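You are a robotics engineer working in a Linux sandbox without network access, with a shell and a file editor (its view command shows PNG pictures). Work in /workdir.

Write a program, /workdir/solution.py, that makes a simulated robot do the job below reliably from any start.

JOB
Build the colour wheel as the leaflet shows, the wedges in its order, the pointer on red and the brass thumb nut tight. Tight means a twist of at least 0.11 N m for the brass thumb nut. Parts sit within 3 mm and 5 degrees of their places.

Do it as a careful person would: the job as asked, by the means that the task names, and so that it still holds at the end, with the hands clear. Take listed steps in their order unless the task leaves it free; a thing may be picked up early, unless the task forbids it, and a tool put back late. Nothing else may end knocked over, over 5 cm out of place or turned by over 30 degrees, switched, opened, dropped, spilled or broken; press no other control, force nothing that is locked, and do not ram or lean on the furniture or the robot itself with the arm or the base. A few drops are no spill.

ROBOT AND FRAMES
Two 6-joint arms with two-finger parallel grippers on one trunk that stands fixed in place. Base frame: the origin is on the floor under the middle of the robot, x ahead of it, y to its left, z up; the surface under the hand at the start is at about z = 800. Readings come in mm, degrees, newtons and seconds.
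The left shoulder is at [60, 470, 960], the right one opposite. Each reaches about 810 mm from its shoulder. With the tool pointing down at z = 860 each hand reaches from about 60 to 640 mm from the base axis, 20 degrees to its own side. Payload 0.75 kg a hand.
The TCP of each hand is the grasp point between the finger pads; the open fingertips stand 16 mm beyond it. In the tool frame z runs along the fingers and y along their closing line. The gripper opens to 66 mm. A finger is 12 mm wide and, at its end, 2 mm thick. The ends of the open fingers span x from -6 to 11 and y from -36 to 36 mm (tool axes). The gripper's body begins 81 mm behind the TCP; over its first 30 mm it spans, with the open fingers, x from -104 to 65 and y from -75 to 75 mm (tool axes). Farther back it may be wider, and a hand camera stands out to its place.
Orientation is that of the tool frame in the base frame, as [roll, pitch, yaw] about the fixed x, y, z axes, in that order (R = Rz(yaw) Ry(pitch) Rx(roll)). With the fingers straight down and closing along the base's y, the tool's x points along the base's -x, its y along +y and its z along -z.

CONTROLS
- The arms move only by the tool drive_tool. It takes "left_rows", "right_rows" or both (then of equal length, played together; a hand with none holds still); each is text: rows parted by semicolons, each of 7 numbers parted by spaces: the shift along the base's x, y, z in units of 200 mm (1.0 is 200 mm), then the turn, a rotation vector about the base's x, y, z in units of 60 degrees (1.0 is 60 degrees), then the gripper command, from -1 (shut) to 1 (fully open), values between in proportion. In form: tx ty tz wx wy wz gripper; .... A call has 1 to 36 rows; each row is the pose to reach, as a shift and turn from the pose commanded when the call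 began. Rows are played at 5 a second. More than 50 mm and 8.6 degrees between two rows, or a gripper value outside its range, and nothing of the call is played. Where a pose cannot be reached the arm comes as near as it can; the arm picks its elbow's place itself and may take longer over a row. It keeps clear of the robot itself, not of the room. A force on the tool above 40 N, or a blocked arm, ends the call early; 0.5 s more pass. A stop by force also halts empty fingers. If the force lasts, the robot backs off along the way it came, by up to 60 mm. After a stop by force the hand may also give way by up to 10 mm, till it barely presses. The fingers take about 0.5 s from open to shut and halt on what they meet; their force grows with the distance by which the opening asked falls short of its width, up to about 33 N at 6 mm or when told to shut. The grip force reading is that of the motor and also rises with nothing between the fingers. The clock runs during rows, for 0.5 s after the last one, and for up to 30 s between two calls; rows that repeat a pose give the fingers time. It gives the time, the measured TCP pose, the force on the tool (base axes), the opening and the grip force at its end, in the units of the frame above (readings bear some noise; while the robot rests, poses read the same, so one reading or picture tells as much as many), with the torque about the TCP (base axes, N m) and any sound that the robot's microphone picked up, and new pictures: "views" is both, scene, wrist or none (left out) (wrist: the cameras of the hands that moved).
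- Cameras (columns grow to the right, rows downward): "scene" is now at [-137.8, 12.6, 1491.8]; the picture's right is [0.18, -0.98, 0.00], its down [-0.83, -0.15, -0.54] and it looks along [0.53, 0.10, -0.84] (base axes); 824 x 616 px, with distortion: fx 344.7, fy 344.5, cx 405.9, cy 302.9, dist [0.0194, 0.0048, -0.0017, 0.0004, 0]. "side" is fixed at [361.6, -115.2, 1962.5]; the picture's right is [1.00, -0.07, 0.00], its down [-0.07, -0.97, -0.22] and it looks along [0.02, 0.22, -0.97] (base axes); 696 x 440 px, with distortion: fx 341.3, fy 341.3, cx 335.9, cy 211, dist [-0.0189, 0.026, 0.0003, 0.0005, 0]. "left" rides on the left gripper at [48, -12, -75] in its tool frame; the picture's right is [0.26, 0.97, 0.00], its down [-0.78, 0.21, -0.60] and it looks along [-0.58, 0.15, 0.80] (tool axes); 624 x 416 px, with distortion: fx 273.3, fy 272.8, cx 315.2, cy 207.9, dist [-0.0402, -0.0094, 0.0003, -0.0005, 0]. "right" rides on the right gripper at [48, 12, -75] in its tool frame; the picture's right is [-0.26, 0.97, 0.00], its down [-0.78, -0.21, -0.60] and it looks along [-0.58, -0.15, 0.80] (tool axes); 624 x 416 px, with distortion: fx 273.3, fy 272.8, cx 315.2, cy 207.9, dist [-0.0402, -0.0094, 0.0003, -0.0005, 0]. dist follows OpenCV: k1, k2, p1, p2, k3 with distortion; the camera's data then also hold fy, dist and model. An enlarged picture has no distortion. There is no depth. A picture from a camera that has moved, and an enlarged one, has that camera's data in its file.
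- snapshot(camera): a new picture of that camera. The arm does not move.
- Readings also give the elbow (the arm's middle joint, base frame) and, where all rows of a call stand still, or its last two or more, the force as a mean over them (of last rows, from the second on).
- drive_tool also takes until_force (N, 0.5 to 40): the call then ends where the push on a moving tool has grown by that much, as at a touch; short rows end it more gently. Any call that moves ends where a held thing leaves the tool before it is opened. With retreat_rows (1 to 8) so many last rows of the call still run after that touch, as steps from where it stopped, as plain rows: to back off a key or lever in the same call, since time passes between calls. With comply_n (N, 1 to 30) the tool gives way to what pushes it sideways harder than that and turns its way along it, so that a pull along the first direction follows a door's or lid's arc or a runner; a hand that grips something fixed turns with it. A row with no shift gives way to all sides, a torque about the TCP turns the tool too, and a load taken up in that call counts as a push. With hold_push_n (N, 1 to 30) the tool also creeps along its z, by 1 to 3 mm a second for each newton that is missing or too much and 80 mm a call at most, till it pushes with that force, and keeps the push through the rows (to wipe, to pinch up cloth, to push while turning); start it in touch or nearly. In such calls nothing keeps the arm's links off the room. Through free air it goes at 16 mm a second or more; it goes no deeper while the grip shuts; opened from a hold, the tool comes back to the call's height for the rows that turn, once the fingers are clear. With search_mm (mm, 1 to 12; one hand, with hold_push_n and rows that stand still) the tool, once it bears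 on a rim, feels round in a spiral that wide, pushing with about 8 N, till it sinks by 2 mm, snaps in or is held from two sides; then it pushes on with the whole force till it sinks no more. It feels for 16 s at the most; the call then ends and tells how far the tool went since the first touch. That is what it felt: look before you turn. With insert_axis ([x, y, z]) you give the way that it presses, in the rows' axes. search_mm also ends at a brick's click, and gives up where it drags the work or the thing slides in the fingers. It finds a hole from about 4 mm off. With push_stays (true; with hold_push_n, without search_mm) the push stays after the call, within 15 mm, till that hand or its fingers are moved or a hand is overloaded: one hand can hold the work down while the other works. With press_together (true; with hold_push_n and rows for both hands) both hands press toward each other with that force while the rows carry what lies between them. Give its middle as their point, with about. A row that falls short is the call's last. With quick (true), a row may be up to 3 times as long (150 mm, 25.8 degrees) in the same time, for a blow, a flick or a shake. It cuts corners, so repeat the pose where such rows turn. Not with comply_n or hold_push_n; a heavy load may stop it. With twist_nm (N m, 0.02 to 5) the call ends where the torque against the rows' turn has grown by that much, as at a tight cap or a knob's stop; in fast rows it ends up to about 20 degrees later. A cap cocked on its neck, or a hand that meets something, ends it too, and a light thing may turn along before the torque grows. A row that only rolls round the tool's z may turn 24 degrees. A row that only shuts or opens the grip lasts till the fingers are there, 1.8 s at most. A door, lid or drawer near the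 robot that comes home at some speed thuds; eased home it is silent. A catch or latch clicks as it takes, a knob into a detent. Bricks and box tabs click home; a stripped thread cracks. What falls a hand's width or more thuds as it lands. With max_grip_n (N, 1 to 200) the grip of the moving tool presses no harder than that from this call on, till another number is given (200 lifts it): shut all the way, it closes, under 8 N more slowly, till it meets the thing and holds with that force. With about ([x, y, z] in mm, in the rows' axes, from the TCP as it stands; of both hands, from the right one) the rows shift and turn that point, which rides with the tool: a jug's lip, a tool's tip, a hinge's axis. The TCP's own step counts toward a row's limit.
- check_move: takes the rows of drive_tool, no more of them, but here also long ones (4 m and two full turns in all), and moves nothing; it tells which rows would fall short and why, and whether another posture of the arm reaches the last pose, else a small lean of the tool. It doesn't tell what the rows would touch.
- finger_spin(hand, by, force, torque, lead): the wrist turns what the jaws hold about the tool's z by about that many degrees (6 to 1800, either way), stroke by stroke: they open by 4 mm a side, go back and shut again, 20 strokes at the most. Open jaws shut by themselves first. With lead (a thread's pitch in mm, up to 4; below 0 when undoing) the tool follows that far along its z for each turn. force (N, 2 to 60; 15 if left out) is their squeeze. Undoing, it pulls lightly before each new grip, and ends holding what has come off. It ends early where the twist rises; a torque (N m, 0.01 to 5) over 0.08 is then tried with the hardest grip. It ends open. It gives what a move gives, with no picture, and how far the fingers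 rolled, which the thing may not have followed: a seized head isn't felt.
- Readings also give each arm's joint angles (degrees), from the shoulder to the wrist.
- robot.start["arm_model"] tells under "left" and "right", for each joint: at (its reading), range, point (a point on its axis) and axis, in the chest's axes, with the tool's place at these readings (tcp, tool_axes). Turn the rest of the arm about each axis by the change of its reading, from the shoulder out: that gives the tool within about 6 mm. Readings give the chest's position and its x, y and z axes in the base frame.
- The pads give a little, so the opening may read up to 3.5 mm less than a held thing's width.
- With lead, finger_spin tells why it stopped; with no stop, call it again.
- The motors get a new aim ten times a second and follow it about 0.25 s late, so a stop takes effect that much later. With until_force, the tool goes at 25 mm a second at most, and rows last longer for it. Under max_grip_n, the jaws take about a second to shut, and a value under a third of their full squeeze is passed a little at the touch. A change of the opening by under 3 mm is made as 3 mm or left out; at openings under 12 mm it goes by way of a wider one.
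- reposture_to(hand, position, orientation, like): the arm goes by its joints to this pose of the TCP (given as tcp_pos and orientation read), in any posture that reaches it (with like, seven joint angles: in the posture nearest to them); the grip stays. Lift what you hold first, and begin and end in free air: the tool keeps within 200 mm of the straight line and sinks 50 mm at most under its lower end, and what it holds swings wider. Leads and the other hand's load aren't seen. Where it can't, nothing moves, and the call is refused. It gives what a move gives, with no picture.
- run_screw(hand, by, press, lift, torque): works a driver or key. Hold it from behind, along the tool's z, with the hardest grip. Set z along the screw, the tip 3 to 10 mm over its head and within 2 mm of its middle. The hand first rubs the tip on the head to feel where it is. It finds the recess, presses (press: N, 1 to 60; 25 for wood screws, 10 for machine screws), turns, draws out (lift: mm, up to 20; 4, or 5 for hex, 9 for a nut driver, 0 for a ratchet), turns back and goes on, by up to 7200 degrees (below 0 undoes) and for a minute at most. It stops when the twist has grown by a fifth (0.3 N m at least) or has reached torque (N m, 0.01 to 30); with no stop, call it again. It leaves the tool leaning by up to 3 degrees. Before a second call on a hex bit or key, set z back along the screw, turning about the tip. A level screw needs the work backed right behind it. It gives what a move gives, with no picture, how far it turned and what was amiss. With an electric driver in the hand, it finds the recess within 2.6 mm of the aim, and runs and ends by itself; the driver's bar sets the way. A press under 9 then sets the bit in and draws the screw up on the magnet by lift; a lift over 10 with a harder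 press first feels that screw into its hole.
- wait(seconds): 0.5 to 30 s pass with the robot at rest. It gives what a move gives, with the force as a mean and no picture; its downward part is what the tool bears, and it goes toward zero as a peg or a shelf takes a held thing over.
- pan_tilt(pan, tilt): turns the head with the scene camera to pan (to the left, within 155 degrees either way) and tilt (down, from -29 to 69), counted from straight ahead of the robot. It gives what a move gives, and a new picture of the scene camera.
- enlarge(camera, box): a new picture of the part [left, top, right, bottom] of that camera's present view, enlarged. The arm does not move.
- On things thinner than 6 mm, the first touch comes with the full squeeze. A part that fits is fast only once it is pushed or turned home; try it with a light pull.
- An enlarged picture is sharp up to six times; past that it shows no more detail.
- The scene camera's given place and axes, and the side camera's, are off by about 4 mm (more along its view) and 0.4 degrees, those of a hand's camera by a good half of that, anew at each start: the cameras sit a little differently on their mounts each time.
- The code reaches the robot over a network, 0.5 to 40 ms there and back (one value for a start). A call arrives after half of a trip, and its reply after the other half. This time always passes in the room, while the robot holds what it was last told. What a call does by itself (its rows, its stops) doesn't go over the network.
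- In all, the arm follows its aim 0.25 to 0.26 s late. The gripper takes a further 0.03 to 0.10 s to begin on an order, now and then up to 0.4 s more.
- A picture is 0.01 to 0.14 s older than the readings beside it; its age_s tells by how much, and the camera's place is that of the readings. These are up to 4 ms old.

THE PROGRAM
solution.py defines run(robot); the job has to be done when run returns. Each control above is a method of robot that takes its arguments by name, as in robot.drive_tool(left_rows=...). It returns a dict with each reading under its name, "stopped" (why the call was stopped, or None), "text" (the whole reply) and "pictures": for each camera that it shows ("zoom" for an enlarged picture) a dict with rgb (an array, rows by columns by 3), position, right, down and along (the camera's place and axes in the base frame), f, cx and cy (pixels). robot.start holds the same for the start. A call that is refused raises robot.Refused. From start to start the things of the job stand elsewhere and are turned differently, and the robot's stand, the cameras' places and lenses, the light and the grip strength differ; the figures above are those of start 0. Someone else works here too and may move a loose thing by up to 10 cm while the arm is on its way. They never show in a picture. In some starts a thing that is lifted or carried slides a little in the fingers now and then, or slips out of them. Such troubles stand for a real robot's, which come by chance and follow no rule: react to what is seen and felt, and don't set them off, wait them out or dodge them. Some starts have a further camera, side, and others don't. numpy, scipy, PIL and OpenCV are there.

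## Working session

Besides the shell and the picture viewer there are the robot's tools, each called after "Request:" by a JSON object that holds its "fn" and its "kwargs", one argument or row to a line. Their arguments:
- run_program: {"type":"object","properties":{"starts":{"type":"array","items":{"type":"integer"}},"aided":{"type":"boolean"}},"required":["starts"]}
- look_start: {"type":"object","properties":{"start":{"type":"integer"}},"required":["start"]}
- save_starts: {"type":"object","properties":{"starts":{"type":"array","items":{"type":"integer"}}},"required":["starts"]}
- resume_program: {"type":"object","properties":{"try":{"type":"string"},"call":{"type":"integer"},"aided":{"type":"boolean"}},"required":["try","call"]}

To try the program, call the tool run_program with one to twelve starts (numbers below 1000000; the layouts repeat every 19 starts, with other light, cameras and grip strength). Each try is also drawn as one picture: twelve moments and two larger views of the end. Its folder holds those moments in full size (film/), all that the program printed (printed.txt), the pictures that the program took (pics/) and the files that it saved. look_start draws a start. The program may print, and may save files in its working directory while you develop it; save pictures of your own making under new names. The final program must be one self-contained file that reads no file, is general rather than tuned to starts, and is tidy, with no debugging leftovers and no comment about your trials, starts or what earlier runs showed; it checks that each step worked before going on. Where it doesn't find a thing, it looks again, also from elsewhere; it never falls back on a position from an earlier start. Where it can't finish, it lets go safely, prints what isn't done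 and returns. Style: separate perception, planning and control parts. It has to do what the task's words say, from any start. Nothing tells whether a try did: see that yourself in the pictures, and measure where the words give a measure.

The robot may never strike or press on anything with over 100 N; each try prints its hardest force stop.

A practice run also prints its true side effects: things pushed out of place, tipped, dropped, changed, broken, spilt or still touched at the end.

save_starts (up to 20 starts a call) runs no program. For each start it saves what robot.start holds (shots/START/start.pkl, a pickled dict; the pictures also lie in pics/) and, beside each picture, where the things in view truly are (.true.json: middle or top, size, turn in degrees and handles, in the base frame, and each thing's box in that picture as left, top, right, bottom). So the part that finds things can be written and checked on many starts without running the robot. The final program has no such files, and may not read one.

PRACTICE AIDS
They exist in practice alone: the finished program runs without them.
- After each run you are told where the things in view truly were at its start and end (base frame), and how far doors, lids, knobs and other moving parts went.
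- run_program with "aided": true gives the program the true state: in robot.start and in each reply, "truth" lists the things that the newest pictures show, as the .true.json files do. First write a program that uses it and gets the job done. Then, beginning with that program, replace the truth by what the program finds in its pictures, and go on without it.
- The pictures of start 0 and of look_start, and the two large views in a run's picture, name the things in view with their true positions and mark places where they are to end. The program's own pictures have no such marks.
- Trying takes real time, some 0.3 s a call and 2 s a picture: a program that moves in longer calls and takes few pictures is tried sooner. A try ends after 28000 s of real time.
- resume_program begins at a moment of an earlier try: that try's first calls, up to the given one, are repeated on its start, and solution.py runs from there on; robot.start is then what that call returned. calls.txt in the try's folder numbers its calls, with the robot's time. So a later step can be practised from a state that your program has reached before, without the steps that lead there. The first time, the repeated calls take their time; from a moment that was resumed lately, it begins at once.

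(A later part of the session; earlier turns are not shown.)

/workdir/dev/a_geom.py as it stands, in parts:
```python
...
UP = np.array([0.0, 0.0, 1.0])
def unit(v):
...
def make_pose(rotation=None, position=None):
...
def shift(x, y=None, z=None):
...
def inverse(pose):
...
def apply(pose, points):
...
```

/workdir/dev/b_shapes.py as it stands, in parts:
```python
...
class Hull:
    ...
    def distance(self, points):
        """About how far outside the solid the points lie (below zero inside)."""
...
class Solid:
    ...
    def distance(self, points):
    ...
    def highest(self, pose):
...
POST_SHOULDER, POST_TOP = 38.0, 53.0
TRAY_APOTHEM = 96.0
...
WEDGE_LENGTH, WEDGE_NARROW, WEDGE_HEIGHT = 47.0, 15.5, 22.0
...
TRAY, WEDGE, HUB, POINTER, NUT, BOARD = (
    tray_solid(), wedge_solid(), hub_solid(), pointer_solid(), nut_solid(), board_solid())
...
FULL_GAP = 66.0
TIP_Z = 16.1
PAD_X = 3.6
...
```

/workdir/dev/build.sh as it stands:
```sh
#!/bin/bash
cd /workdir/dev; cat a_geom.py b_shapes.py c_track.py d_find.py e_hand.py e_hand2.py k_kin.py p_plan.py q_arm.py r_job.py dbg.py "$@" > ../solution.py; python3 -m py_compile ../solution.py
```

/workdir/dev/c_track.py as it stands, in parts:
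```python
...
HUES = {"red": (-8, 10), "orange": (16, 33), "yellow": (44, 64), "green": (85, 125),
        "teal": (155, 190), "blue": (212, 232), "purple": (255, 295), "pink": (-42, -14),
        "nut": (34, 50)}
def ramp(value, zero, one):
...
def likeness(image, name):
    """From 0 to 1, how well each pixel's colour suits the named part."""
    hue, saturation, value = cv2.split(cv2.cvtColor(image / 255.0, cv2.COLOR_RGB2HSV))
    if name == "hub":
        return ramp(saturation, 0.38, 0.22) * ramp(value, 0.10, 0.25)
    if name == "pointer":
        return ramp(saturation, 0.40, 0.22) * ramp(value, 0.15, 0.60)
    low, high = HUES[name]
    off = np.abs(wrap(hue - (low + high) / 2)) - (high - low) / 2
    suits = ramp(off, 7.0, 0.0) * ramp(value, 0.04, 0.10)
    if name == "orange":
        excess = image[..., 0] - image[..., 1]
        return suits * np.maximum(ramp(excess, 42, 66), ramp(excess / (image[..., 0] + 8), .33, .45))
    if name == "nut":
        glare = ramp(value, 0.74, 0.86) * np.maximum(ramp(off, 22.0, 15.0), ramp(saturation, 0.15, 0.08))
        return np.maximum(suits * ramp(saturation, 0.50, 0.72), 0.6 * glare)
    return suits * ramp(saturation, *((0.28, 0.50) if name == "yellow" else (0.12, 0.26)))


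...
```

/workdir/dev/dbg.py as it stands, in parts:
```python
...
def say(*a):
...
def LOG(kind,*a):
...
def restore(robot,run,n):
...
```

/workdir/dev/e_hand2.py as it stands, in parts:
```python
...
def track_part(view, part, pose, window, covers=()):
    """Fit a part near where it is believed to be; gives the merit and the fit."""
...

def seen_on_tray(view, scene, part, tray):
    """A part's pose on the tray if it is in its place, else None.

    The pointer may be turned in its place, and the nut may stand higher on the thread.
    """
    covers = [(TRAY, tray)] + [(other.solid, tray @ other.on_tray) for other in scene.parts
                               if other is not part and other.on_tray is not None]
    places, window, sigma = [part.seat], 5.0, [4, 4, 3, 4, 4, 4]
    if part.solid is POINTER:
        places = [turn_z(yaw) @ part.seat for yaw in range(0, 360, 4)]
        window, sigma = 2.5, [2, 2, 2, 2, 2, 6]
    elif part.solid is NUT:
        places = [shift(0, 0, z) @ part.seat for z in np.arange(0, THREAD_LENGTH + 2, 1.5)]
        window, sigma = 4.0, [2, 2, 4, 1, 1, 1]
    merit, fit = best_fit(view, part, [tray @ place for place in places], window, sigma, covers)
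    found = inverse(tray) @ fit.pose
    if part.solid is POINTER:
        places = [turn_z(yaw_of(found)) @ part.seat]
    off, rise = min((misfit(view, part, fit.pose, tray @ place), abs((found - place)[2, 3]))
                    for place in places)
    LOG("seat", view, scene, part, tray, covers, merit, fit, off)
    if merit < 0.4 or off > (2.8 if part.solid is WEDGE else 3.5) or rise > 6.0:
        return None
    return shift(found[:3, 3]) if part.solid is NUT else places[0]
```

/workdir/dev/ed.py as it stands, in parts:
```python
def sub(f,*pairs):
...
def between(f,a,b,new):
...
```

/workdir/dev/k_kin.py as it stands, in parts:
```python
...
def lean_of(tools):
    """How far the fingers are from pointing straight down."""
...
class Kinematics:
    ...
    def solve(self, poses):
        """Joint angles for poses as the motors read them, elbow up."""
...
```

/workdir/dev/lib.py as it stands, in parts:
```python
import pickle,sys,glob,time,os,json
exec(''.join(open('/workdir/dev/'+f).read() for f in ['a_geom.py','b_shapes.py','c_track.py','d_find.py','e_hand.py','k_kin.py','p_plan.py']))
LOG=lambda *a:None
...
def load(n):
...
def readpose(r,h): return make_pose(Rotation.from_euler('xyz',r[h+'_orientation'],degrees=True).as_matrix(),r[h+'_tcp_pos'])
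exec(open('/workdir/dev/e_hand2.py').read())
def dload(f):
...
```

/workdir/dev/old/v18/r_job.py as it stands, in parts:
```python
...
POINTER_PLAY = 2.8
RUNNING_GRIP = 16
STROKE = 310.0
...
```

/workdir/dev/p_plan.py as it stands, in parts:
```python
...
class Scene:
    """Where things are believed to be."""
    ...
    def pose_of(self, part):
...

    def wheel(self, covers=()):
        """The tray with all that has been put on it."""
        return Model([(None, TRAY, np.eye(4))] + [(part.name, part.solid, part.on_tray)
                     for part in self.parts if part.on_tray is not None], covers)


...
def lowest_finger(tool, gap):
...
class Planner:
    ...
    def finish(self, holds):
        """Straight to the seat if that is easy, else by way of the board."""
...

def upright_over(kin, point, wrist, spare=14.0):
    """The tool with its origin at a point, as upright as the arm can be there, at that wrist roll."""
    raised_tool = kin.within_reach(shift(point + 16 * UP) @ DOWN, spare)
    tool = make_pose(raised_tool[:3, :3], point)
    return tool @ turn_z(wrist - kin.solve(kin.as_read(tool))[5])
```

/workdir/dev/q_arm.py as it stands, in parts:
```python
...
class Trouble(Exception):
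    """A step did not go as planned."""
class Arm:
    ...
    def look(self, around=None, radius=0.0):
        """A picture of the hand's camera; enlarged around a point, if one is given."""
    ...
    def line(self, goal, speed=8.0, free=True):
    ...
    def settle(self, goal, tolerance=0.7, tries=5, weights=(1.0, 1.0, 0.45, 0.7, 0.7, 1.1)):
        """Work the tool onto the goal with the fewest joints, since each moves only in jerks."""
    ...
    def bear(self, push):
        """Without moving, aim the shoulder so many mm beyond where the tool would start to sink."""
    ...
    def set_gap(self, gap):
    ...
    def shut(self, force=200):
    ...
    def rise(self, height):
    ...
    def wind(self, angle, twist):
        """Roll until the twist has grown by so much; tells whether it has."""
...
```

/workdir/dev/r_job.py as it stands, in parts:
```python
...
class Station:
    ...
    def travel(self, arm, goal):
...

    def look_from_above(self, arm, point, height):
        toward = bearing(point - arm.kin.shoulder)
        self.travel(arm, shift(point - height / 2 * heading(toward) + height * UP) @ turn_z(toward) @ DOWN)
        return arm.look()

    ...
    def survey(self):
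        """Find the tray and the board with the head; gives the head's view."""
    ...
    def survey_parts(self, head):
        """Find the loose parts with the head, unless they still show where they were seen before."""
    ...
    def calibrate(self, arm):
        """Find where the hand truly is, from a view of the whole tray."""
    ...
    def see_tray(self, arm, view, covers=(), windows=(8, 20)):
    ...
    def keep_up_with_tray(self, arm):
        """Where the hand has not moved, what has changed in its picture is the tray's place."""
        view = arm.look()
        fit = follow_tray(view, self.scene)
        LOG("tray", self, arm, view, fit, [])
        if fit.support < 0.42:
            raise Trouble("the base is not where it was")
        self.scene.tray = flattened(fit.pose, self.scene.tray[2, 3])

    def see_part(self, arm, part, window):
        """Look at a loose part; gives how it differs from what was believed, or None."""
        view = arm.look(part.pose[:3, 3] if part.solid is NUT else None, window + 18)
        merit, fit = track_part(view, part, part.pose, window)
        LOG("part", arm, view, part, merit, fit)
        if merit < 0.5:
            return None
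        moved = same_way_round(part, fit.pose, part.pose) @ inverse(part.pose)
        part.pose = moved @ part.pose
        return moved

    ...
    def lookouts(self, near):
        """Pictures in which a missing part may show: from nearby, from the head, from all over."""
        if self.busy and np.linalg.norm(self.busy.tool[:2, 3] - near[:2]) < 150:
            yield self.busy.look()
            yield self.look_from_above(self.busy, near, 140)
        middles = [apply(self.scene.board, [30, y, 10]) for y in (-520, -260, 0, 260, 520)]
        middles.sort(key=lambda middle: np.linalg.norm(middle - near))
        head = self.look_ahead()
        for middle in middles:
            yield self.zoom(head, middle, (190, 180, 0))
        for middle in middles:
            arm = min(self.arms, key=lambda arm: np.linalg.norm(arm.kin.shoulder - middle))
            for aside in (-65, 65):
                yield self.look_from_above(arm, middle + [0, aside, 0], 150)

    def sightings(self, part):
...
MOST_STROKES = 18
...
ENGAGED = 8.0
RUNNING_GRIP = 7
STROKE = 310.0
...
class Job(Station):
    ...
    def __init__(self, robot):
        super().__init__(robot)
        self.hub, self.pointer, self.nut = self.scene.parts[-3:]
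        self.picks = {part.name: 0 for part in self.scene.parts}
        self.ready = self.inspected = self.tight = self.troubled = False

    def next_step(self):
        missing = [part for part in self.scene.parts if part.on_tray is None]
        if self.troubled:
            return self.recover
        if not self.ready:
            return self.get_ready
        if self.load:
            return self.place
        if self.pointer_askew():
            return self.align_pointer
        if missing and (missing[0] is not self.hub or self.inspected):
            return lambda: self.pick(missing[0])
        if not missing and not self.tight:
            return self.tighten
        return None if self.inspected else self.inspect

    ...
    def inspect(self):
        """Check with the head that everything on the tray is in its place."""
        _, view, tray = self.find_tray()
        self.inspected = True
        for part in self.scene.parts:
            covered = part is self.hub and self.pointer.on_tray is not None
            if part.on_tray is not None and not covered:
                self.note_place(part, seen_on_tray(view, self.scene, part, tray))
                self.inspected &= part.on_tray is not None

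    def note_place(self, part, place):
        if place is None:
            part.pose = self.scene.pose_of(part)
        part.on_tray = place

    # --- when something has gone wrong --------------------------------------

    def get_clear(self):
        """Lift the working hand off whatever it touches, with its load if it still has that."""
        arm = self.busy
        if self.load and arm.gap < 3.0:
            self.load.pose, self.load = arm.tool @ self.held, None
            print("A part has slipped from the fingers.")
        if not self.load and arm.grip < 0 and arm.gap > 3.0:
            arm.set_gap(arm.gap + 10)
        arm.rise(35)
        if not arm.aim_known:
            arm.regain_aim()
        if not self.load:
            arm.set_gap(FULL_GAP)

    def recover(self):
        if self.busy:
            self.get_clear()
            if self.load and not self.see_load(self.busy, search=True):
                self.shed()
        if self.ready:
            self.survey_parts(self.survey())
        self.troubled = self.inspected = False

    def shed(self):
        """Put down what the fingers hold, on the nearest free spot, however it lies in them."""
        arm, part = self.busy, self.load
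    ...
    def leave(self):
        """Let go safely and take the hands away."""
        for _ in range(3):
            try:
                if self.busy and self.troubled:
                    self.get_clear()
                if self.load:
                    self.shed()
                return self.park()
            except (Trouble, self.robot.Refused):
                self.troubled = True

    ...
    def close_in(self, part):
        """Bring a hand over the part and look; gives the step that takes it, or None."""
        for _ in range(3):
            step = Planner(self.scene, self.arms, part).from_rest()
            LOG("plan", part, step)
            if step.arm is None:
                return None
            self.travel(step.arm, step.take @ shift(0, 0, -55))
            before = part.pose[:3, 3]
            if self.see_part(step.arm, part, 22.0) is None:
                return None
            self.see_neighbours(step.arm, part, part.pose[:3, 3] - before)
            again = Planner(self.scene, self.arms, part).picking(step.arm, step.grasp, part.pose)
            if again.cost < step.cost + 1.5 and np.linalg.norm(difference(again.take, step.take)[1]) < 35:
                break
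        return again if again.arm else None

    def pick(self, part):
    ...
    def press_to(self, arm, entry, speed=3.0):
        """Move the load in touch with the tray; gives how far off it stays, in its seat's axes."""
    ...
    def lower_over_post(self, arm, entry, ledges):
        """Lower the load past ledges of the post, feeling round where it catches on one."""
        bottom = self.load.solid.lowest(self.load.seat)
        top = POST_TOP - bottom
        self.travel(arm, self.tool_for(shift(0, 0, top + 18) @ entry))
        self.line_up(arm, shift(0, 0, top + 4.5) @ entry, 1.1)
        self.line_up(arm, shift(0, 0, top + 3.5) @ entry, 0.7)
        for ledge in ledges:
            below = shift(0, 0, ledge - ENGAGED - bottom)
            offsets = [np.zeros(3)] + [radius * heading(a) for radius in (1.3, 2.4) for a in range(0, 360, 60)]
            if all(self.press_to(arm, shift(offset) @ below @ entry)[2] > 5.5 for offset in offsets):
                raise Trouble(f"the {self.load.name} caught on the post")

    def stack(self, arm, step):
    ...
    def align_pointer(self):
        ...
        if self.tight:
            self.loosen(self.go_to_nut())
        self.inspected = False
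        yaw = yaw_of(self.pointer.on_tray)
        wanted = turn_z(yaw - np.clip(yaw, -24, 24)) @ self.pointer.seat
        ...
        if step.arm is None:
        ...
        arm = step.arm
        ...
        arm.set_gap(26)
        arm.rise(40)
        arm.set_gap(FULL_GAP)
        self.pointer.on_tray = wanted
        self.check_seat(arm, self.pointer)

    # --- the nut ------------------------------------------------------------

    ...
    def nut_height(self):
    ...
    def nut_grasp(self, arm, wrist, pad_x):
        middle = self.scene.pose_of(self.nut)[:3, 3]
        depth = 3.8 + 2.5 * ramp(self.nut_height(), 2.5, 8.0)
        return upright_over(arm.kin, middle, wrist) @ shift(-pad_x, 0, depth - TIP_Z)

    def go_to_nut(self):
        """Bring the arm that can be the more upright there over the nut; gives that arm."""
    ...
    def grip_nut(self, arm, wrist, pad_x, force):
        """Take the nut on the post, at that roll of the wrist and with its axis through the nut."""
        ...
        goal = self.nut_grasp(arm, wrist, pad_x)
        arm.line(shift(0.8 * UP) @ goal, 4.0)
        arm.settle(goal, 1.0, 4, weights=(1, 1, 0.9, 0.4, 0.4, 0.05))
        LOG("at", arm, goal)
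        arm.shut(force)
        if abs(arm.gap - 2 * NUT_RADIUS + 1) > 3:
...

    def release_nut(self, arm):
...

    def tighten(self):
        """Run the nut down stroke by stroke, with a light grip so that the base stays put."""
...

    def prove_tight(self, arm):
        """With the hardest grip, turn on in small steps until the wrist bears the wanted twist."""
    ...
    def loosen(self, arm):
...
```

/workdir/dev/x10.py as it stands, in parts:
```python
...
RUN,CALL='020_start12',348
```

View /workdir/v/m.png

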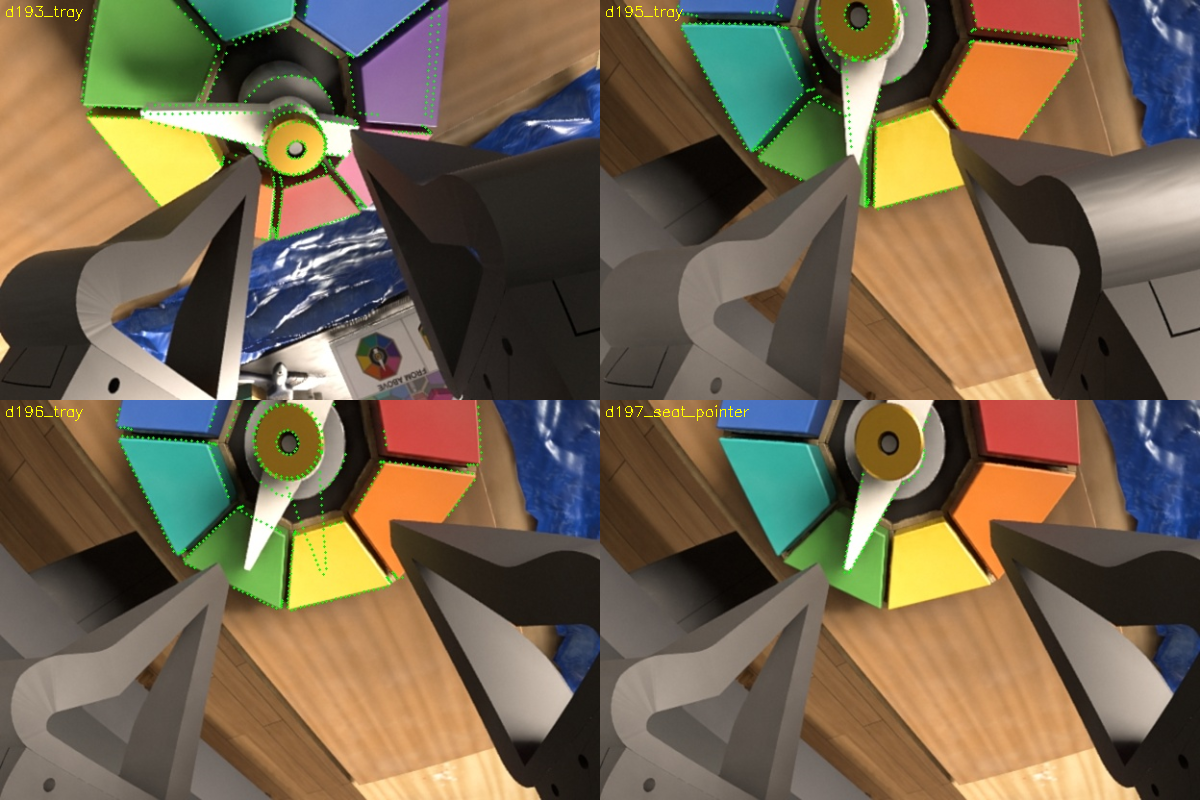

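```bash
cd /workdir/runs; cut -c1-140 020_start12/log.txt | sed -n '368,430p' | grep -v -e 'SEAT [royg]' -e 'SEAT [tb]' -e 'SEAT p[iu]' -e '^board' -e ' wheel' -e ' tray '; grep -h twist 015*/log.txt 018*/log.txt | cut -c1-40 | awk '{printf "%s/%s ", $2,$3} END{print ""}'
```

```text
158 SEAT nut 0.86/0.86 off 0.7 [-1.6 -0.4  3.3] [ 0.4 -0.3 11.5]
   at [-0.  -0.1 -0.3] [ 0.3 -0.1 -0.4] F [14.7, 16.1, -0.3]
161 SEAT pointer 0.73/0.73 off 2.2 [1.7 0.2 0.4] [-0.7 -0.   0.4]
CHECKPOINT 539 tighten t 943.4 cpu 55
164 SEAT nut 0.81/0.81 off 0.3 [-1.6 -0.6  3.4] [ 0.  -1.  11.5]
   at [-0.4 -0.4 -0.3] [-0.6  0.1  0.2] F [-9.6, -8.7, -1.1]
   nut start q6 -155 lean 2.0 Tw -0.03 Fz -0.4 gap 26.9 [476.5 -56.4 884.3]
   STOP 552 drive_tool stopped in row 15 (right hand): the held thing left the tool; the commanded pose is now the measured one
TROUBLE the right arm stopped early: stopped in row 15 (right hand): the held thing left the tool; the commanded pose is now the measured on
CHECKPOINT 552 recover t 967.0 cpu 57
CHECKPOINT 562 tighten t 978.1 cpu 59
169 SEAT nut 0.83/0.83 off 0.5 [-0.  -0.5  2.7] [-0.2 -0.3 14.5]
   at [ 0.8 -0.2 -0.6] [ 0.5 -0.2  0. ] F [-3.3, -3.1, -6.3]
   nut start q6 -155 lean 0.9 Tw 0.01 Fz 7.2 gap 28.0 [477.4 -64.8 887.2]
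   STOP 576 drive_tool stopped in row 13 (right hand): the held thing left the tool; the commanded pose is now the measured one
TROUBLE the right arm stopped early: stopped in row 13 (right hand): the held thing left the tool; the commanded pose is now the measured on
CHECKPOINT 576 recover t 1012.5 cpu 62
CHECKPOINT 585 tighten t 1022.4 cpu 63
174 SEAT nut 0.84/0.84 off 0.4 [-0.2 -0.5  2.4] [ 0.1 -0.6 18.8]
   at [0.9 0.5 0.6] [-0.2 -0.1  0.1] F [22.5, 21.1, 1.1]
   nut start q6 -155 lean 2.5 Tw 0.03 Fz 7.7 gap 27.4 [479.4 -57.5 888.1]
   STOP 597 drive_tool stopped in row 16 (right hand): the torque grew by the amount asked; the commanded pose is now the measured one
   nut end q6 102 lean 2.7 Tw 0.08 Fz 0.9 gap 25.2 [475.4 -52.9 888.6]
176 SEAT nut 0.81/0.81 off 0.6 [-0.9 -0.5  2.4] [ 0.1 -0.1 20.8]
   at [ 0.6 -0.1 -0. ] [-0.   0.2 -0.4] F [-17.6, -17.6, -3.5]
   twist 0.110 0.081 lag 0.58 Fz 2.2 gap 26.9 [482.3 -56.1 885.3]
   twist 0.061 0.086 lag 0.25 Fz 4.5 gap 26.6 [482.5 -56.3 885.1]
   twist 0.003 -0.038 lag 0.14 Fz 13.6 gap 26.6 [482.7 -56.1 884.9]
   twist 0.104 0.118 lag 0.67 Fz 12.5 gap 26.3 [482.9 -56.1 884.6]
   twist 0.244 0.229 lag 1.02 Fz 3.7 gap 26.3 [482.8 -56.3 884.5]
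CHECKPOINT 630 inspect t 1089.8 cpu 68
186 SEAT pointer 0.87/0.87 off 0.9 [-0.6  0.2  0.1] [ 0.5 -0.9  1.2]
187 SEAT nut 0.81/0.81 off 0.5 [-2.9 -1.1  3.9] [ 0.  -0.5 21.5]
END undone [] cpu 70
0.255/0.275 0.182/0.191 0.173/0.193 0.185/0.215 0.220/0.178 0.110/0.104 0.174/0.134 0.042/-0.020 -0.010/0.040 0.105/0.075 0.271/0.240 -0.005/-0.006 0.236/0.196 0.358/0.316 0.164/0.192 0.064/0.044 0.007/0.007 0.134/0.143 0.135/0.145 0.264/0.204 0.342/0.322 0.160/0.184 0.224/0.222 0.054/0.033 0.215/0.259 0.209/0.183 0.185/0.132 0.305/0.268 0.285/0.226 
```

```bash
cd /workdir/dev; mkdir -p old/v20; cp *_*.py dbg.py old/v20/; cat ed.py; cat > e5.py <<'E'
from ed import *
sub('c_track.py','"purple": (255, 295), "pink": (-42, -14)','"purple": (255, 305), "pink": (-40, -13)',
 '''    return suits * ramp(saturation, *((0.28, 0.50) if name == "yellow" else (0.12, 0.26)))''',
 '''    pale, full = {"yellow": (0.28, 0.50), "purple": (0.09, 0.20)}.get(name, (0.12, 0.26))
    return suits * ramp(saturation, pale, full)''')
sub('e_hand2.py','''def seen_on_tray(view, scene, part, tray):''','''def seen_on_tray(view, scene, part, tray, tolerance=2.8):''',
'''    if merit < 0.4 or off > (2.8 if part.solid is WEDGE else 3.5) or rise > 6.0:''',
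'''    shows = merit > 0.4 or (fit.support > 0.7 and fit.count >= 15)
    if not shows or off > tolerance + 0.7 * (part.solid is not WEDGE) or rise > 6.0:''')
sub('p_plan.py','''def upright_over(kin, point, wrist, spare=14.0):''','''def berth(scene, kin):
    """Where to slide the tray, a short way, so that this arm can stand upright over the post."""
    toward = unit((kin.shoulder - scene.tray[:3, 3]) * [1, 1, 0])
    loose = [apply(part.pose, part.solid.probes) for part in scene.parts
             if part.on_tray is None and part.pose is not None]
    tray = scene.tray
    for _ in range(8):
        nearer = shift(5.0 * toward) @ tray
        if (lean_of(upright_over(kin, apply(tray, POST_TOP * UP), 0)) < 0.5
                or any(TRAY.distance(apply(inverse(nearer), points)).min() < 20 for points in loose)):
            break
        tray = nearer
    return tray


def upright_over(kin, point, wrist, spare=14.0):''')
sub('r_job.py','RUNNING_GRIP = 7','RUNNING_GRIP = 16',
'''        self.ready = self.inspected = self.tight = self.troubled = False
''','''        self.ready = self.inspected = self.tight = self.troubled = False
        self.home = None
''',
'''        if missing and (missing[0] is not self.hub or self.inspected):
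            return lambda: self.pick(missing[0])
''','''        if missing and (missing[0] is not self.hub or self.inspected):
            if missing[0] is self.hub and self.home is None:
                return self.draw_near
            return lambda: self.pick(missing[0])
''',
'''            if part.on_tray is not None and not covered:
                self.note_place(part, seen_on_tray(view, self.scene, part, tray))
                self.inspected &= part.on_tray is not None

''','''            if part.on_tray is not None and not covered:
                place = seen_on_tray(view, self.scene, part, tray)
                self.note_place(part, self.second_look(part) if place is None else place)
                self.inspected &= part.on_tray is not None

    def second_look(self, part):
        """Look from close above before taking a part to be out of its place."""
        arm = self.nearest_arm(self.scene.pose_of(part)[:3, 3])
        self.calibrate(arm)
        view = self.look_from_above(arm, self.scene.pose_of(part)[:3, 3], 90)
        self.see_tray(arm, view)
        return seen_on_tray(view, self.scene, part, self.scene.tray, 2.0)

''',
'''        if place is None:
            part.pose = self.scene.pose_of(part)
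''','''        if place is None:
            print(f"The {part.name} does not sit in its place.")
            part.pose = self.scene.pose_of(part)
''',
'''        if self.ready:
            self.survey_parts(self.survey())
        self.troubled = self.inspected = False
''','''        if self.ready:
            self.survey_parts(self.survey())
            if not self.load:
                self.inspect()
        self.troubled = False
''',
'''            arm = min(self.arms, key=lambda arm: np.linalg.norm(arm.kin.shoulder - middle))
            for aside in (-65, 65):
                yield self.look_from_above(arm, middle + [0, aside, 0], 150)
''','''            for aside in (-65, 65):
                yield self.look_from_above(self.nearest_arm(middle), middle + [0, aside, 0], 150)
''',
'''    def look_from_above(self''','''    def nearest_arm(self, point):
        return min(self.arms, key=lambda arm: np.linalg.norm(arm.kin.shoulder - point))

    def look_from_above(self''',
'''        merit, fit = track_part(view, part, part.pose, window)
        LOG("part"''','''        covers = [(TRAY, self.scene.tray)] * self.scene.over_tray(part)
        merit, fit = track_part(view, part, part.pose, window, covers)
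        LOG("part"''',
'''            self.travel(step.arm, step.take @ shift(0, 0, -55))
''','''            if self.scene.over_tray(part):
                self.calibrate(step.arm)
            self.travel(step.arm, step.take @ shift(0, 0, -55))
            if self.scene.over_tray(part):
                self.see_tray(step.arm, step.arm.look(), [(part.solid, part.pose)])
''',
'''            if all(self.press_to(arm, shift(offset) @ below @ entry)[2] > 5.5 for offset in offsets):
                raise Trouble(f"the {self.load.name} caught on the post")
''','''            give = np.zeros(3)
            for offset in offsets:
                give = self.press_to(arm, shift(offset - give * [0.8, 0.8, 0]) @ below @ entry)
                if give[2] < 5.5:
                    break
            else:
                raise Trouble(f"the {self.load.name} caught on the post")
''',
'''        view = arm.look()
        self.see_tray(arm, view, [(part.solid, self.scene.tray @ part.seat)])
        part.on_tray = seen_on_tray(view, self.scene, part, self.scene.tray)
        if part.on_tray is None:
            print(f"The {part.name} does not sit in its place.")
''','''        """Look with the hand whether the part sits right; in doubt, inspect the whole wheel."""
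        part.on_tray = part.seat if part.on_tray is None else part.on_tray
        view = arm.look()
        self.see_tray(arm, view)
        place = seen_on_tray(view, self.scene, part, self.scene.tray)
        if place is None:
            self.inspect()
        else:
            part.on_tray = place
''',
'''            self.loosen(self.go_to_nut())
        self.inspected = False
''','''            arm = self.go_to_nut()
            self.loosen(arm)
            self.withdraw(arm, 30)
        self.inspected = False
''',
'''        self.load.pose, self.load = arm.tool @ self.held, None
        arm.rise(height)
        arm.set_gap(FULL_GAP)
''','''        self.load.pose, self.load = arm.tool @ self.held, None
        self.withdraw(arm, height)

    def withdraw(self, arm, height):
        arm.rise(height)
        arm.set_gap(FULL_GAP)
''',
'''        arm.rise(40)
        arm.set_gap(FULL_GAP)
''','''        self.withdraw(arm, 40)
''',
'''    # --- the nut ---''','''    # --- moving the wheel ---------------------------------------------------

    def draw_near(self):
        """Bring the post within upright reach of an arm, if it stands too far off for that."""
        self.home = self.scene.tray
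        arm = self.nearest_arm(self.home[:3, 3])
        goal = berth(self.scene, arm.kin)
        if np.linalg.norm((goal - self.home)[:3, 3]) > 12:
            self.slide_wheel(arm, WEDGE_HEIGHT + 7.0, goal)

    def slide_wheel(self, arm, height, goal):
        """Take the wheel lightly by what is on its axis at that height, and slide it to the goal."""
        self.inspected = False
        start, end = apply(self.scene.tray, height * UP), apply(goal, height * UP)
        upright = max((upright_over(arm.kin, point, 0) for point in (start, end)), key=lean_of)
        take = make_pose(upright[:3, :3], start) @ shift(-PAD_X, 0, -TIP_Z)
        self.calibrate(arm)
        self.travel(arm, shift(40 * UP) @ take)
        arm.set_gap(42)
        self.see_tray(arm, arm.look())
        arm.line(take, 5.0)
        arm.settle(take, 1.2, 2)
        LOG("at", arm, take)
        arm.shut(7)
        self.scene.tray = shift(end - start) @ self.scene.tray
        arm.line(shift(end - start - 1.0 * UP) @ take, 4.0, free=False)
        LOG("at", arm, shift(end - start) @ take)
        arm.set_gap(42)
        self.withdraw(arm, 40)

    # --- the nut ---''',
'depth = 3.8 + 2.5 * ramp(self.nut_height(), 2.5, 8.0)','depth = 2.6 + 2.4 * ramp(self.nut_height(), 2.5, 8.0)',
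'''        arm.line(shift(0.8 * UP) @ goal, 4.0)
        arm.settle(goal, 1.0, 4, weights=(1, 1, 0.9, 0.4, 0.4, 0.05))
        LOG("at", arm, goal)
''','''        for _ in range(3):
            arm.line(shift(0.8 * UP) @ goal, 4.0)
            arm.settle(goal, 1.0, 4, weights=(1, 1, 0.9, 0.4, 0.4, 0.05))
            LOG("at", arm, goal)
            if abs((arm.tool - goal)[2, 3]) < 2.5:
                break
''')
between('r_job.py','    def tighten(self):','    def prove_tight','''    def clear_of_pointer(self, arm):
        return lowest_finger(arm.tool, arm.gap) > self.pointer.solid.highest(self.scene.pose_of(self.pointer)) + 4.5

    def tighten(self):
        """Run the nut down stroke by stroke, with a light grip so that the base stays put."""
        self.inspected = False
        arm, heights = self.go_to_nut(), []
        for _ in range(MOST_STROKES):
            self.grip_nut(arm, -STROKE / 2, 0.8, RUNNING_GRIP)
            arm.bear(-1.0 - 0.35 * lean_of(arm.tool))
            LOG("nut", arm, "start")
            if not self.clear_of_pointer(arm):
                self.release_nut(arm)
                continue
            resists = arm.wind(STROKE, 0.09)
            LOG("nut", arm, "end")
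            self.release_nut(arm)
            heights.append(self.nut_height())
            stalls = len(heights) > 2 and heights[-3] - heights[-1] < 0.8
            if heights[-1] < 5.5 and (resists or stalls):
                self.tight = self.prove_tight(arm)
            elif resists and stalls:
                self.loosen(arm)
            if self.tight:
                break
        else:
            raise Trouble("the nut does not get tight")
        self.withdraw(arm, 30)
        if np.linalg.norm((self.scene.tray - self.home)[:3, 3]) > 40:
            self.slide_wheel(arm, self.nut.seat[2, 3] - 2.6, self.home)

''')
sub('p_plan.py','''    def wheel(self''','''    def over_tray(self, part):
        """Whether a part that is not in its place lies on the tray."""
        return bool(np.linalg.norm((part.pose - self.tray)[:2, 3]) < TRAY_APOTHEM)

    def wheel(self''')
E
python3 e5.py; grep -n "self.home\|def check_seat" -A0 r_job.py
```

```text
def sub(f,*pairs):
    s=open(f).read()
    for a,b in zip(pairs[::2],pairs[1::2]):
        assert s.count(a)==1,(f,s.count(a),a)
        s=s.replace(a,b)
    open(f,'w').write(s)
def between(f,a,b,new):
    s=open(f).read(); i=s.index(a); j=s.index(b,i) if b else len(s); open(f,'w').write(s[:i]+new+s[j:])
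240:        self.home = None
--
253:            if missing[0] is self.hub and self.home is None:
--
531:    def check_seat(self, arm, part):
--
570:        self.home = self.scene.tray
571:        arm = self.nearest_arm(self.home[:3, 3])
--
573:        if np.linalg.norm((goal - self.home)[:3, 3]) > 12:
--
680:        if np.linalg.norm((self.scene.tray - self.home)[:3, 3]) > 40:
681:            self.slide_wheel(arm, self.nut.seat[2, 3] - 2.6, self.home)
```

```bash
cd /workdir/dev; python3 - <<'E'
from ed import *
sub('r_job.py','''    def recover(self):
        if self.busy:
''','''    def recover(self):
        self.inspected = False
        if self.busy:
''')
E
cat > t30.py <<'E'
from lib import *
import lib
res=[]
def L(kind,*a):
    if kind=='seat': res.append((a[5],a[6].support,a[6].count,a[7]))
lib.LOG=L
for run in sys.argv[1:]:
  for f in sorted(glob.glob('/workdir/runs/%s*/d*_seat_*.pkl'%run)):
    d=pickle.load(open(f,'rb'))
    if d['pose'][2,3]<1300: continue
    v,d=dload(f); sc=Scene(); sc.tray=d['tray']
    for p in sc.parts: p.on_tray=d['on'][p.name]
    p=[p for p in sc.parts if p.name==d['name']][0]
    r=seen_on_tray(v,sc,p,d['tray']); m=res[-1]
    if r is None or m[0]<0.55 or m[3]>1.9: print(f[14:-4],'OK' if r is not None else 'NO','%.2f %.2f %d off %.1f'%m)
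print(len(res))
E
time python3 t30.py 015 018 020
```

```text
015_start2/d191_seat_pointer OK 0.80 0.80 48 off 2.0
015_start6/d137_seat_teal OK 0.80 0.80 59 off 1.9
018_start1/d163_seat_pointer OK 0.79 0.89 53 off 2.0
018_start12/d136_seat_teal OK 0.94 0.94 67 off 2.2
018_start12/d192_seat_red OK 0.20 0.93 62 off 0.8
018_start12/d193_seat_orange OK 0.19 0.82 56 off 1.3
018_start12/d194_seat_yellow OK 0.34 0.99 66 off 0.7
018_start12/d195_seat_green OK 0.18 0.99 71 off 0.9
018_start12/d196_seat_teal NO 0.00 0.00 0 off 0.0
018_start12/d197_seat_blue NO 0.00 0.00 0 off 0.0
018_start12/d198_seat_purple NO 0.00 0.00 0 off 0.0
018_start12/d199_seat_pink NO 0.00 0.00 0 off 0.0
020_start13/d250_seat_purple OK 0.50 0.82 56 off 0.7
020_start13/d403_seat_yellow OK 0.49 0.99 71 off 0.5
304
real	0m38.589s
user	0m36.965s
sys	0m1.380s
```

```bash
cd /workdir/dev; grep -B1 'plan hub' ../runs/020_start13/log.txt | head -2;  grep -B1 'plan hub' ../runs/020_start12/log.txt | head -2; cat > x11.py <<'E'
_L=LOG
def LOG(kind,*a):
    _L(kind,*a)
    if kind in('twist','nut'):
        arm=a[0]; r=arm.robot.snapshot(camera=arm.name)
        say('      q6 %.1f'%arm.kin.solve(arm.read)[5],[(t['name'][:3],t['centre'],t['yaw'],t.get('tilt')) for t in r.get('truth',[]) if 'nut' in t['name'] or 'pointer' in t['name'] or 'base' in t['name']])
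def run(robot):
    job=restore(robot,RUN,CALL); job.__dict__.setdefault('home',None)
    finish(job)
E
(cat x11.py; echo "RUN,CALL='020_start13',$(grep -B1 'plan hub' ../runs/020_start13/log.txt | head -1 | cut -d' ' -f2)") > xx.py; tail -1 xx.py; ./build.sh xx.py
```

```text
CHECKPOINT 333 <lambda> t 628.2 cpu 37
== plan hub left 2.1 take lean 27 gap 66 seat
CHECKPOINT 239 <lambda> t 445.7 cpu 22
== plan hub left 1.5 take lean 25 gap 66 seat
RUN,CALL='020_start13',333
```

Request:
{"fn": "resume_program", "kwargs": {
  "try": "020_start13",
  "call": 333,
  "aided": true
}}

```text
start 13: the program ran to its end; ended at 3365 s after 2636 calls; force stops 0; side effects: none; picture: runs/023_start13/film.png
truly, at the start (base frame, mm): colour wheel base middle [516.0, -30.0, 843.0], turned -90.0 degrees; red wedge middle [646.0, -192.0, 818.0], turned -154.0 degrees; orange wedge middle [423.0, 160.0, 820.0], turned 13.0 degrees; yellow wedge middle [568.0, 230.0, 820.0], turned -10.0 degrees; green wedge middle [471.0, -180.0, 820.0], turned 170.0 degrees; teal wedge middle [643.0, 123.0, 821.0], turned 89.0 degrees; blue wedge middle [471.0, -325.0, 820.0], turned 86.0 degrees; purple wedge middle [500.0, 218.0, 820.0], turned -177.0 degrees; pink wedge middle [566.0, -178.0, 820.0], turned 170.0 degrees; grey hub middle [487.0, 311.0, 823.0], turned -18.0 degrees; white pointer middle [549.0, -402.0, 814.0], turned 6.0 degrees; brass thumb nut middle [639.0, 282.0, 814.0], turned -72.0 degrees; colour wheel work board middle [516.0, -30.0, 804.0], turned -90.0 degrees
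truly, at the end (base frame, mm): colour wheel base middle [490.0, -51.0, 843.0], turned -105.0 degrees; red wedge middle [554.0, -68.0, 835.0], turned -15.0 degrees; orange wedge middle [523.0, -109.0, 835.0], turned -60.0 degrees; yellow wedge middle [473.0, -115.0, 835.0], turned -105.0 degrees; green wedge middle [433.0, -85.0, 835.0], turned -150.0 degrees; teal wedge middle [426.0, -34.0, 835.0], turned 165.0 degrees; blue wedge middle [457.0, 7.0, 835.0], turned 120.0 degrees; purple wedge middle [508.0, 13.0, 835.0], turned 75.0 degrees; pink wedge middle [548.0, -18.0, 835.0], turned 30.0 degrees; grey hub middle [490.0, -51.0, 838.0], turned 73.0 degrees; white pointer middle [505.0, -55.0, 857.0], turned -103.0 degrees; brass thumb nut middle [552.0, -211.0, 817.0], turned 62.0 degrees
Trying again: the right arm stopped early: stopped in row 11 (right hand): the held thing left the tool; the commanded pose is now the measured one
A part has slipped from the fingers.
Trying again: the fingers missed the nut
Trying again: the fingers missed the nut
Trying again: the nut is no longer where it was
Trying again: the nut is not to be found within reach
Trying again: the nut is no longer where it was
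Trying again: the nut does not get tight
The nut does not sit in its place.
Trying again: the nut does not get tight
Trying again: the nut does not get tight
The nut does not sit in its place.
Trying again: the nut is not on the post
undone ['put on the nut', 'tighten the nut']
```

```bash
cd /workdir/runs/023_start13; cut -c1-150 log.txt | grep -v -e '^survey' -e neighbour -e '^board' -e 'SEAT [royg]' -e 'SEAT [tb]' -e 'SEAT p[iu]' | head -100
```

```text
CHECKPOINT 333 draw_near t 628.2 cpu 1
1 tray r 0.74 396 [-0.7 -2.1  0.8] [-1.   0.7 -0.1] t 634.9
2 tray r 0.80 253 [-0.8  0.9 -2.5] [ 0.6 -0.7  0.7] t 639.7
   at [0.1 0.7 1.4] [ 0.1 -0.  -0. ] F [-0.4, -1.0, 3.4]
   at [ 1.9  1.  -3.3] [ 0.   0.  -0.2] F [18.5, 18.0, -4.9]
CHECKPOINT 344 inspect t 654.0 cpu 2
3 wheel 0.79 492 [492.1 -56.6 814.3] yaw -15.2
CHECKPOINT 347 <lambda> t 659.8 cpu 4
== plan hub left 2.3 take lean 27 gap 66 seat
12 part hub 0.88/0.88 [489.7 312.3 822.4] tilt 2.2 [ 1.6 -0.1  4.9] [0.5 0.9 0. ]
13 part hub 0.86/0.86 [490.4 313.1 823.4] tilt 2.6 [0.7 0.8 1. ] [ 0.6  0.2 -0. ]
   at [-0.5  0.5  0. ] [ 0.3 -0.  -0.2] F [10.8, -1.4, -4.7]
   shut 48.7 50.0 32.8
14 held 0.77/0.77 51 [ 5.1  0.4 14.6] [-0.9  0.4  0.5] [-0.1 -0.4  0. ] gap 48.7
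CHECKPOINT 357 place t 680.1 cpu 4
== plan hub left 1.5  seat
15 tray l 0.76 182 [-1.8 -0.8  0.5] [ 0.6 -0.3  0.5] t 685.0
16 held 0.83/0.83 56 [ 5.4  0.3 14.3] [ 0.3 -0.2 -0.3] [ 0.4 -0.3 -0.2] gap 48.7
17 tray l 0.75 167 [0.6 2.9 0.1] [-1.1  0.3 -0.3] t 688.5
   at [-0.5 -0.5  0. ] [-0.  0.  0.] F [18.7, -24.7, 0.8]
18 held 0.84/0.84 56 [ 5.4  0.3 14.4] [ 0. -0.  0.] [-0.   0.1  0. ] gap 48.7
19 tray l 0.75 154 [0.2 0.7 0.4] [ 0.  -0.   0.1] t 690.8
   at [-0.3  0.2 -0.6] [-0.   0.1 -0. ] F [18.9, -24.3, 0.3]
   at [-0.   0.9 -0.1] [ 0.2 -0.  -0.1] F [-3.7, 5.3, 2.1]
   at [-0.1 -0.4  1.4] [-0.1 -0.2 -0.2] F [4.2, -4.8, 4.8]
   at [-0.2 -0.4  0.9] [-0.  -0.1 -0.2] F [4.0, -4.8, 3.6]
   at [ 0.1 -0.7  1.5] [-0.2  0.   0.2] F [2.1, -3.0, 8.0]
   at [-0.  -0.6  5.6] [-0.3 -0.   0.2] F [3.0, -2.9, 8.4]
20 tray l 0.75 270 [-0.2 -0.4  0.2] [ 0.1  0.1 -0. ] t 706.5
21 SEAT hub 0.98/0.98 off 0.1 [-1.1  0.4  2. ] [ 0.4  0.7 15.2]
CHECKPOINT 373 <lambda> t 706.5 cpu 8
== plan pointer right 1.2 take lean 12 gap 48 seat
22 part pointer 0.91/0.91 [ 550.6 -418.2  821.8] tilt 4.9 [ 2.  -1.9 -0.3] [ 2.3  0.8 -1.1]
23 part pointer 0.87/0.87 [ 550.7 -417.8  821.1] tilt 4.3 [ 0.1  0.4 -0.7] [-0.6  0.4  0.1]
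   at [-1.1  1.  -1.4] [ 0.3  0.5 -0.1] F [-3.5, 0.6, 2.8]
   shut 28.8 30.0 33.0
24 held 0.78/0.78 47 [ 2.   0.1 12.9] [-1.1  0.1 -0.5] [ 0.7 -3.6 -0. ] gap 28.8
CHECKPOINT 385 place t 730.3 cpu 8
== plan pointer right 0.3  seat
   STOP 386 drive_tool stopped in row 11 (right hand): the held thing left the tool; the commanded pose is now the measured one
TROUBLE the right arm stopped early: stopped in row 11 (right hand): the held thing left the tool; the commanded pose is now the measured one
CHECKPOINT 386 recover t 733.5 cpu 8
25 wheel 0.78 525 [492.3 -56.7 814.2] yaw -15.2
26 wheel 0.77 514 [492.2 -56.8 814.1] yaw -15.2
35 SEAT hub 0.87/0.88 off 0.4 [-1.2  0.2  1.1] [ 0.1 -1.1 15.2]
CHECKPOINT 397 <lambda> t 742.9 cpu 15
== plan pointer right 0.6 take lean 16 gap 36 seat
36 part pointer 0.83/0.83 [ 534.4 -328.7  819.1] tilt 2.1 [ 9.7 -2.7  3.9] [ 0.3 -0.3  1.3]
37 part pointer 0.83/0.83 [ 534.9 -328.7  818.9] tilt 3.0 [ 0.4  0.  -0.3] [ 1.5  1.8 -0. ]
   at [0.9 0.3 1.2] [-0.  -0.3 -0.1] F [1.3, -0.7, 5.1]
   shut 17.1 18.0 32.8
38 held 0.79/0.79 37 [26.  -0.1 19.4] [ 0.6 -0.1 -0.3] [-0.2  3.   0.4] gap 17.1
CHECKPOINT 406 place t 764.7 cpu 15
== plan pointer right 0.3  seat
39 tray r 0.79 182 [ 1.7 -3.1  0.8] [0.4 0.7 0.6] t 770.4
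40 held 0.82/0.82 38 [25.8 -0.2 19.4] [-0.1 -0.2  0. ] [ 0.4 -1.1 -0.2] gap 17.1
41 tray r 0.70 142 [-0.6  2.8  1.7] [-1.1 -2.8 -0.6] t 777.4
   at [-0.9 -0.5 -0.7] [-0.3  0.1  0.1] F [1.5, 0.1, -5.9]
42 held 0.74/0.74 34 [25.9 -0.3 19.2] [ 0.1 -0.  -0.2] [-0.3  0.1 -0. ] gap 17.1
43 tray r 0.78 129 [1.1 0.1 0. ] [0.3 0.3 0.2] t 782.6
   at [-0.1  0.8  0.1] [0.7 0.1 0. ] F [-12.9, -16.6, -1.1]
   at [ 0.1 -0.3  0.4] [0.2 0.2 0.1] F [2.0, 2.5, 4.5]
   at [ 0.1 -0.3  1.1] [ 0. -0.  0.] F [1.6, 2.4, 5.9]
   at [ 0.3 -0.3  2.9] [ 0.1 -0.1 -0.2] F [1.8, 1.5, 7.5]
44 tray r 0.75 231 [-0.2  0.4 -0.1] [-0.3  0.5 -0.4] t 799.8
45 SEAT pointer 0.85/0.85 off 1.1 [-0.7 -0.6  1.7] [-0.7  0.2 -0.6]
CHECKPOINT 427 <lambda> t 799.8 cpu 19
== plan nut left 12.4 take lean 20 gap 46 spot [440.5  69.9 822.4] tilt 45
46 part nut 0.81/0.81 [647.6 287.4 815.8] tilt 90.1 [-0.8 -0.9  4.2] [-0.5  4.8 -1.1]
47 part nut 0.67/0.67 [647.8 286.3 816.1] tilt 90.3 [ 0.2 -1.1  0.3] [ 1.2  0.6 -0.3]
   at [ 1.3 -0.4  4.7] [-0.5 -0.4 -0.2] F [-26.1, 5.4, 3.7]
   shut 0.0 28.0 25.3
TROUBLE the fingers missed the nut
CHECKPOINT 438 recover t 826.8 cpu 21
48 wheel 0.75 544 [492.2 -56.8 814.2] yaw -15.2
49 wheel 0.74 541 [492.2 -56.8 814.2] yaw -15.2
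58 SEAT pointer 0.80/0.80 off 1.3 [-0.4 -0.1  0.2] [-0.2 -1.7 -0.5]
CHECKPOINT 448 <lambda> t 837.2 cpu 25
== plan nut left 8.4 take lean 28 gap 46 spot [440.2  49.8 822.5] tilt 30
59 part nut 0.27/0.35 [636.4 222.  820.6] tilt 92.2 [ 9.2 11.3 -1.7] [0.2 0.4 0.1]
60 sighting nut 0.49 [645.2 222.1 813.4] 89
61 sighting nut 0.60 [640.7 219.1 811.6] 21
== plan nut left 6.9 take lean 26 gap 46 spot [440.2  49.8 820. ] tilt 0
62 part nut 0.79/0.79 [641.1 217.6 808.5] tilt 91.6 [ 0.5 -1.5 -3.1] [ 15.1 105.7  12.4]
== plan nut left 33.0 take lean 28 gap 46 spot [440.7  69.8 823. ] tilt 90
63 part nut 0.64/0.64 [641.7 219.6 810.9] tilt 93.6 [0.6 2.  2.4] [-17.5   6.5   1.5]
64 part nut 0.72/0.72 [644.  219.  815.1] tilt 90.6 [ 2.2 -0.7  4.2] [-18.7   1.6   0.6]
   at [0.5 2.8 5.7] [-0.3  0.1  0.3] F [9.8, -3.0, 4.0]
   shut 0.0 28.0 26.3
TROUBLE the fingers missed the nut
CHECKPOINT 464 recover t 875.5 cpu 31
65 wheel 0.74 542 [492.1 -56.8 814.3] yaw -15.2
66 wheel 0.76 555 [492.3 -56.7 814.1] yaw -15.2
75 SEAT pointer 0.83/0.83 off 1.3 [-0.5 -0.   0.3] [-0.4 -1.7 -0.5]
CHECKPOINT 475 <lambda> t 887.4 cpu 36
== plan nut left 34.8 take lean 32 gap 46 spot [436.7  50.8 823. ] tilt 90
76 part nut 0.60/0.73 [645.2 222.6 815.6] tilt 87.4 [1.2 3.6 0.5] [-19.8   1.5   0.8]
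77 part nut 0.15/0.33 [643.9 223.6 816.7] tilt 178.5 [-1.3  1.   1.1] [ 76.2  64.1 -56.8]
TROUBLE the nut is no longer where it was
CHECKPOINT 479 recover t 903.1 cpu 37
```

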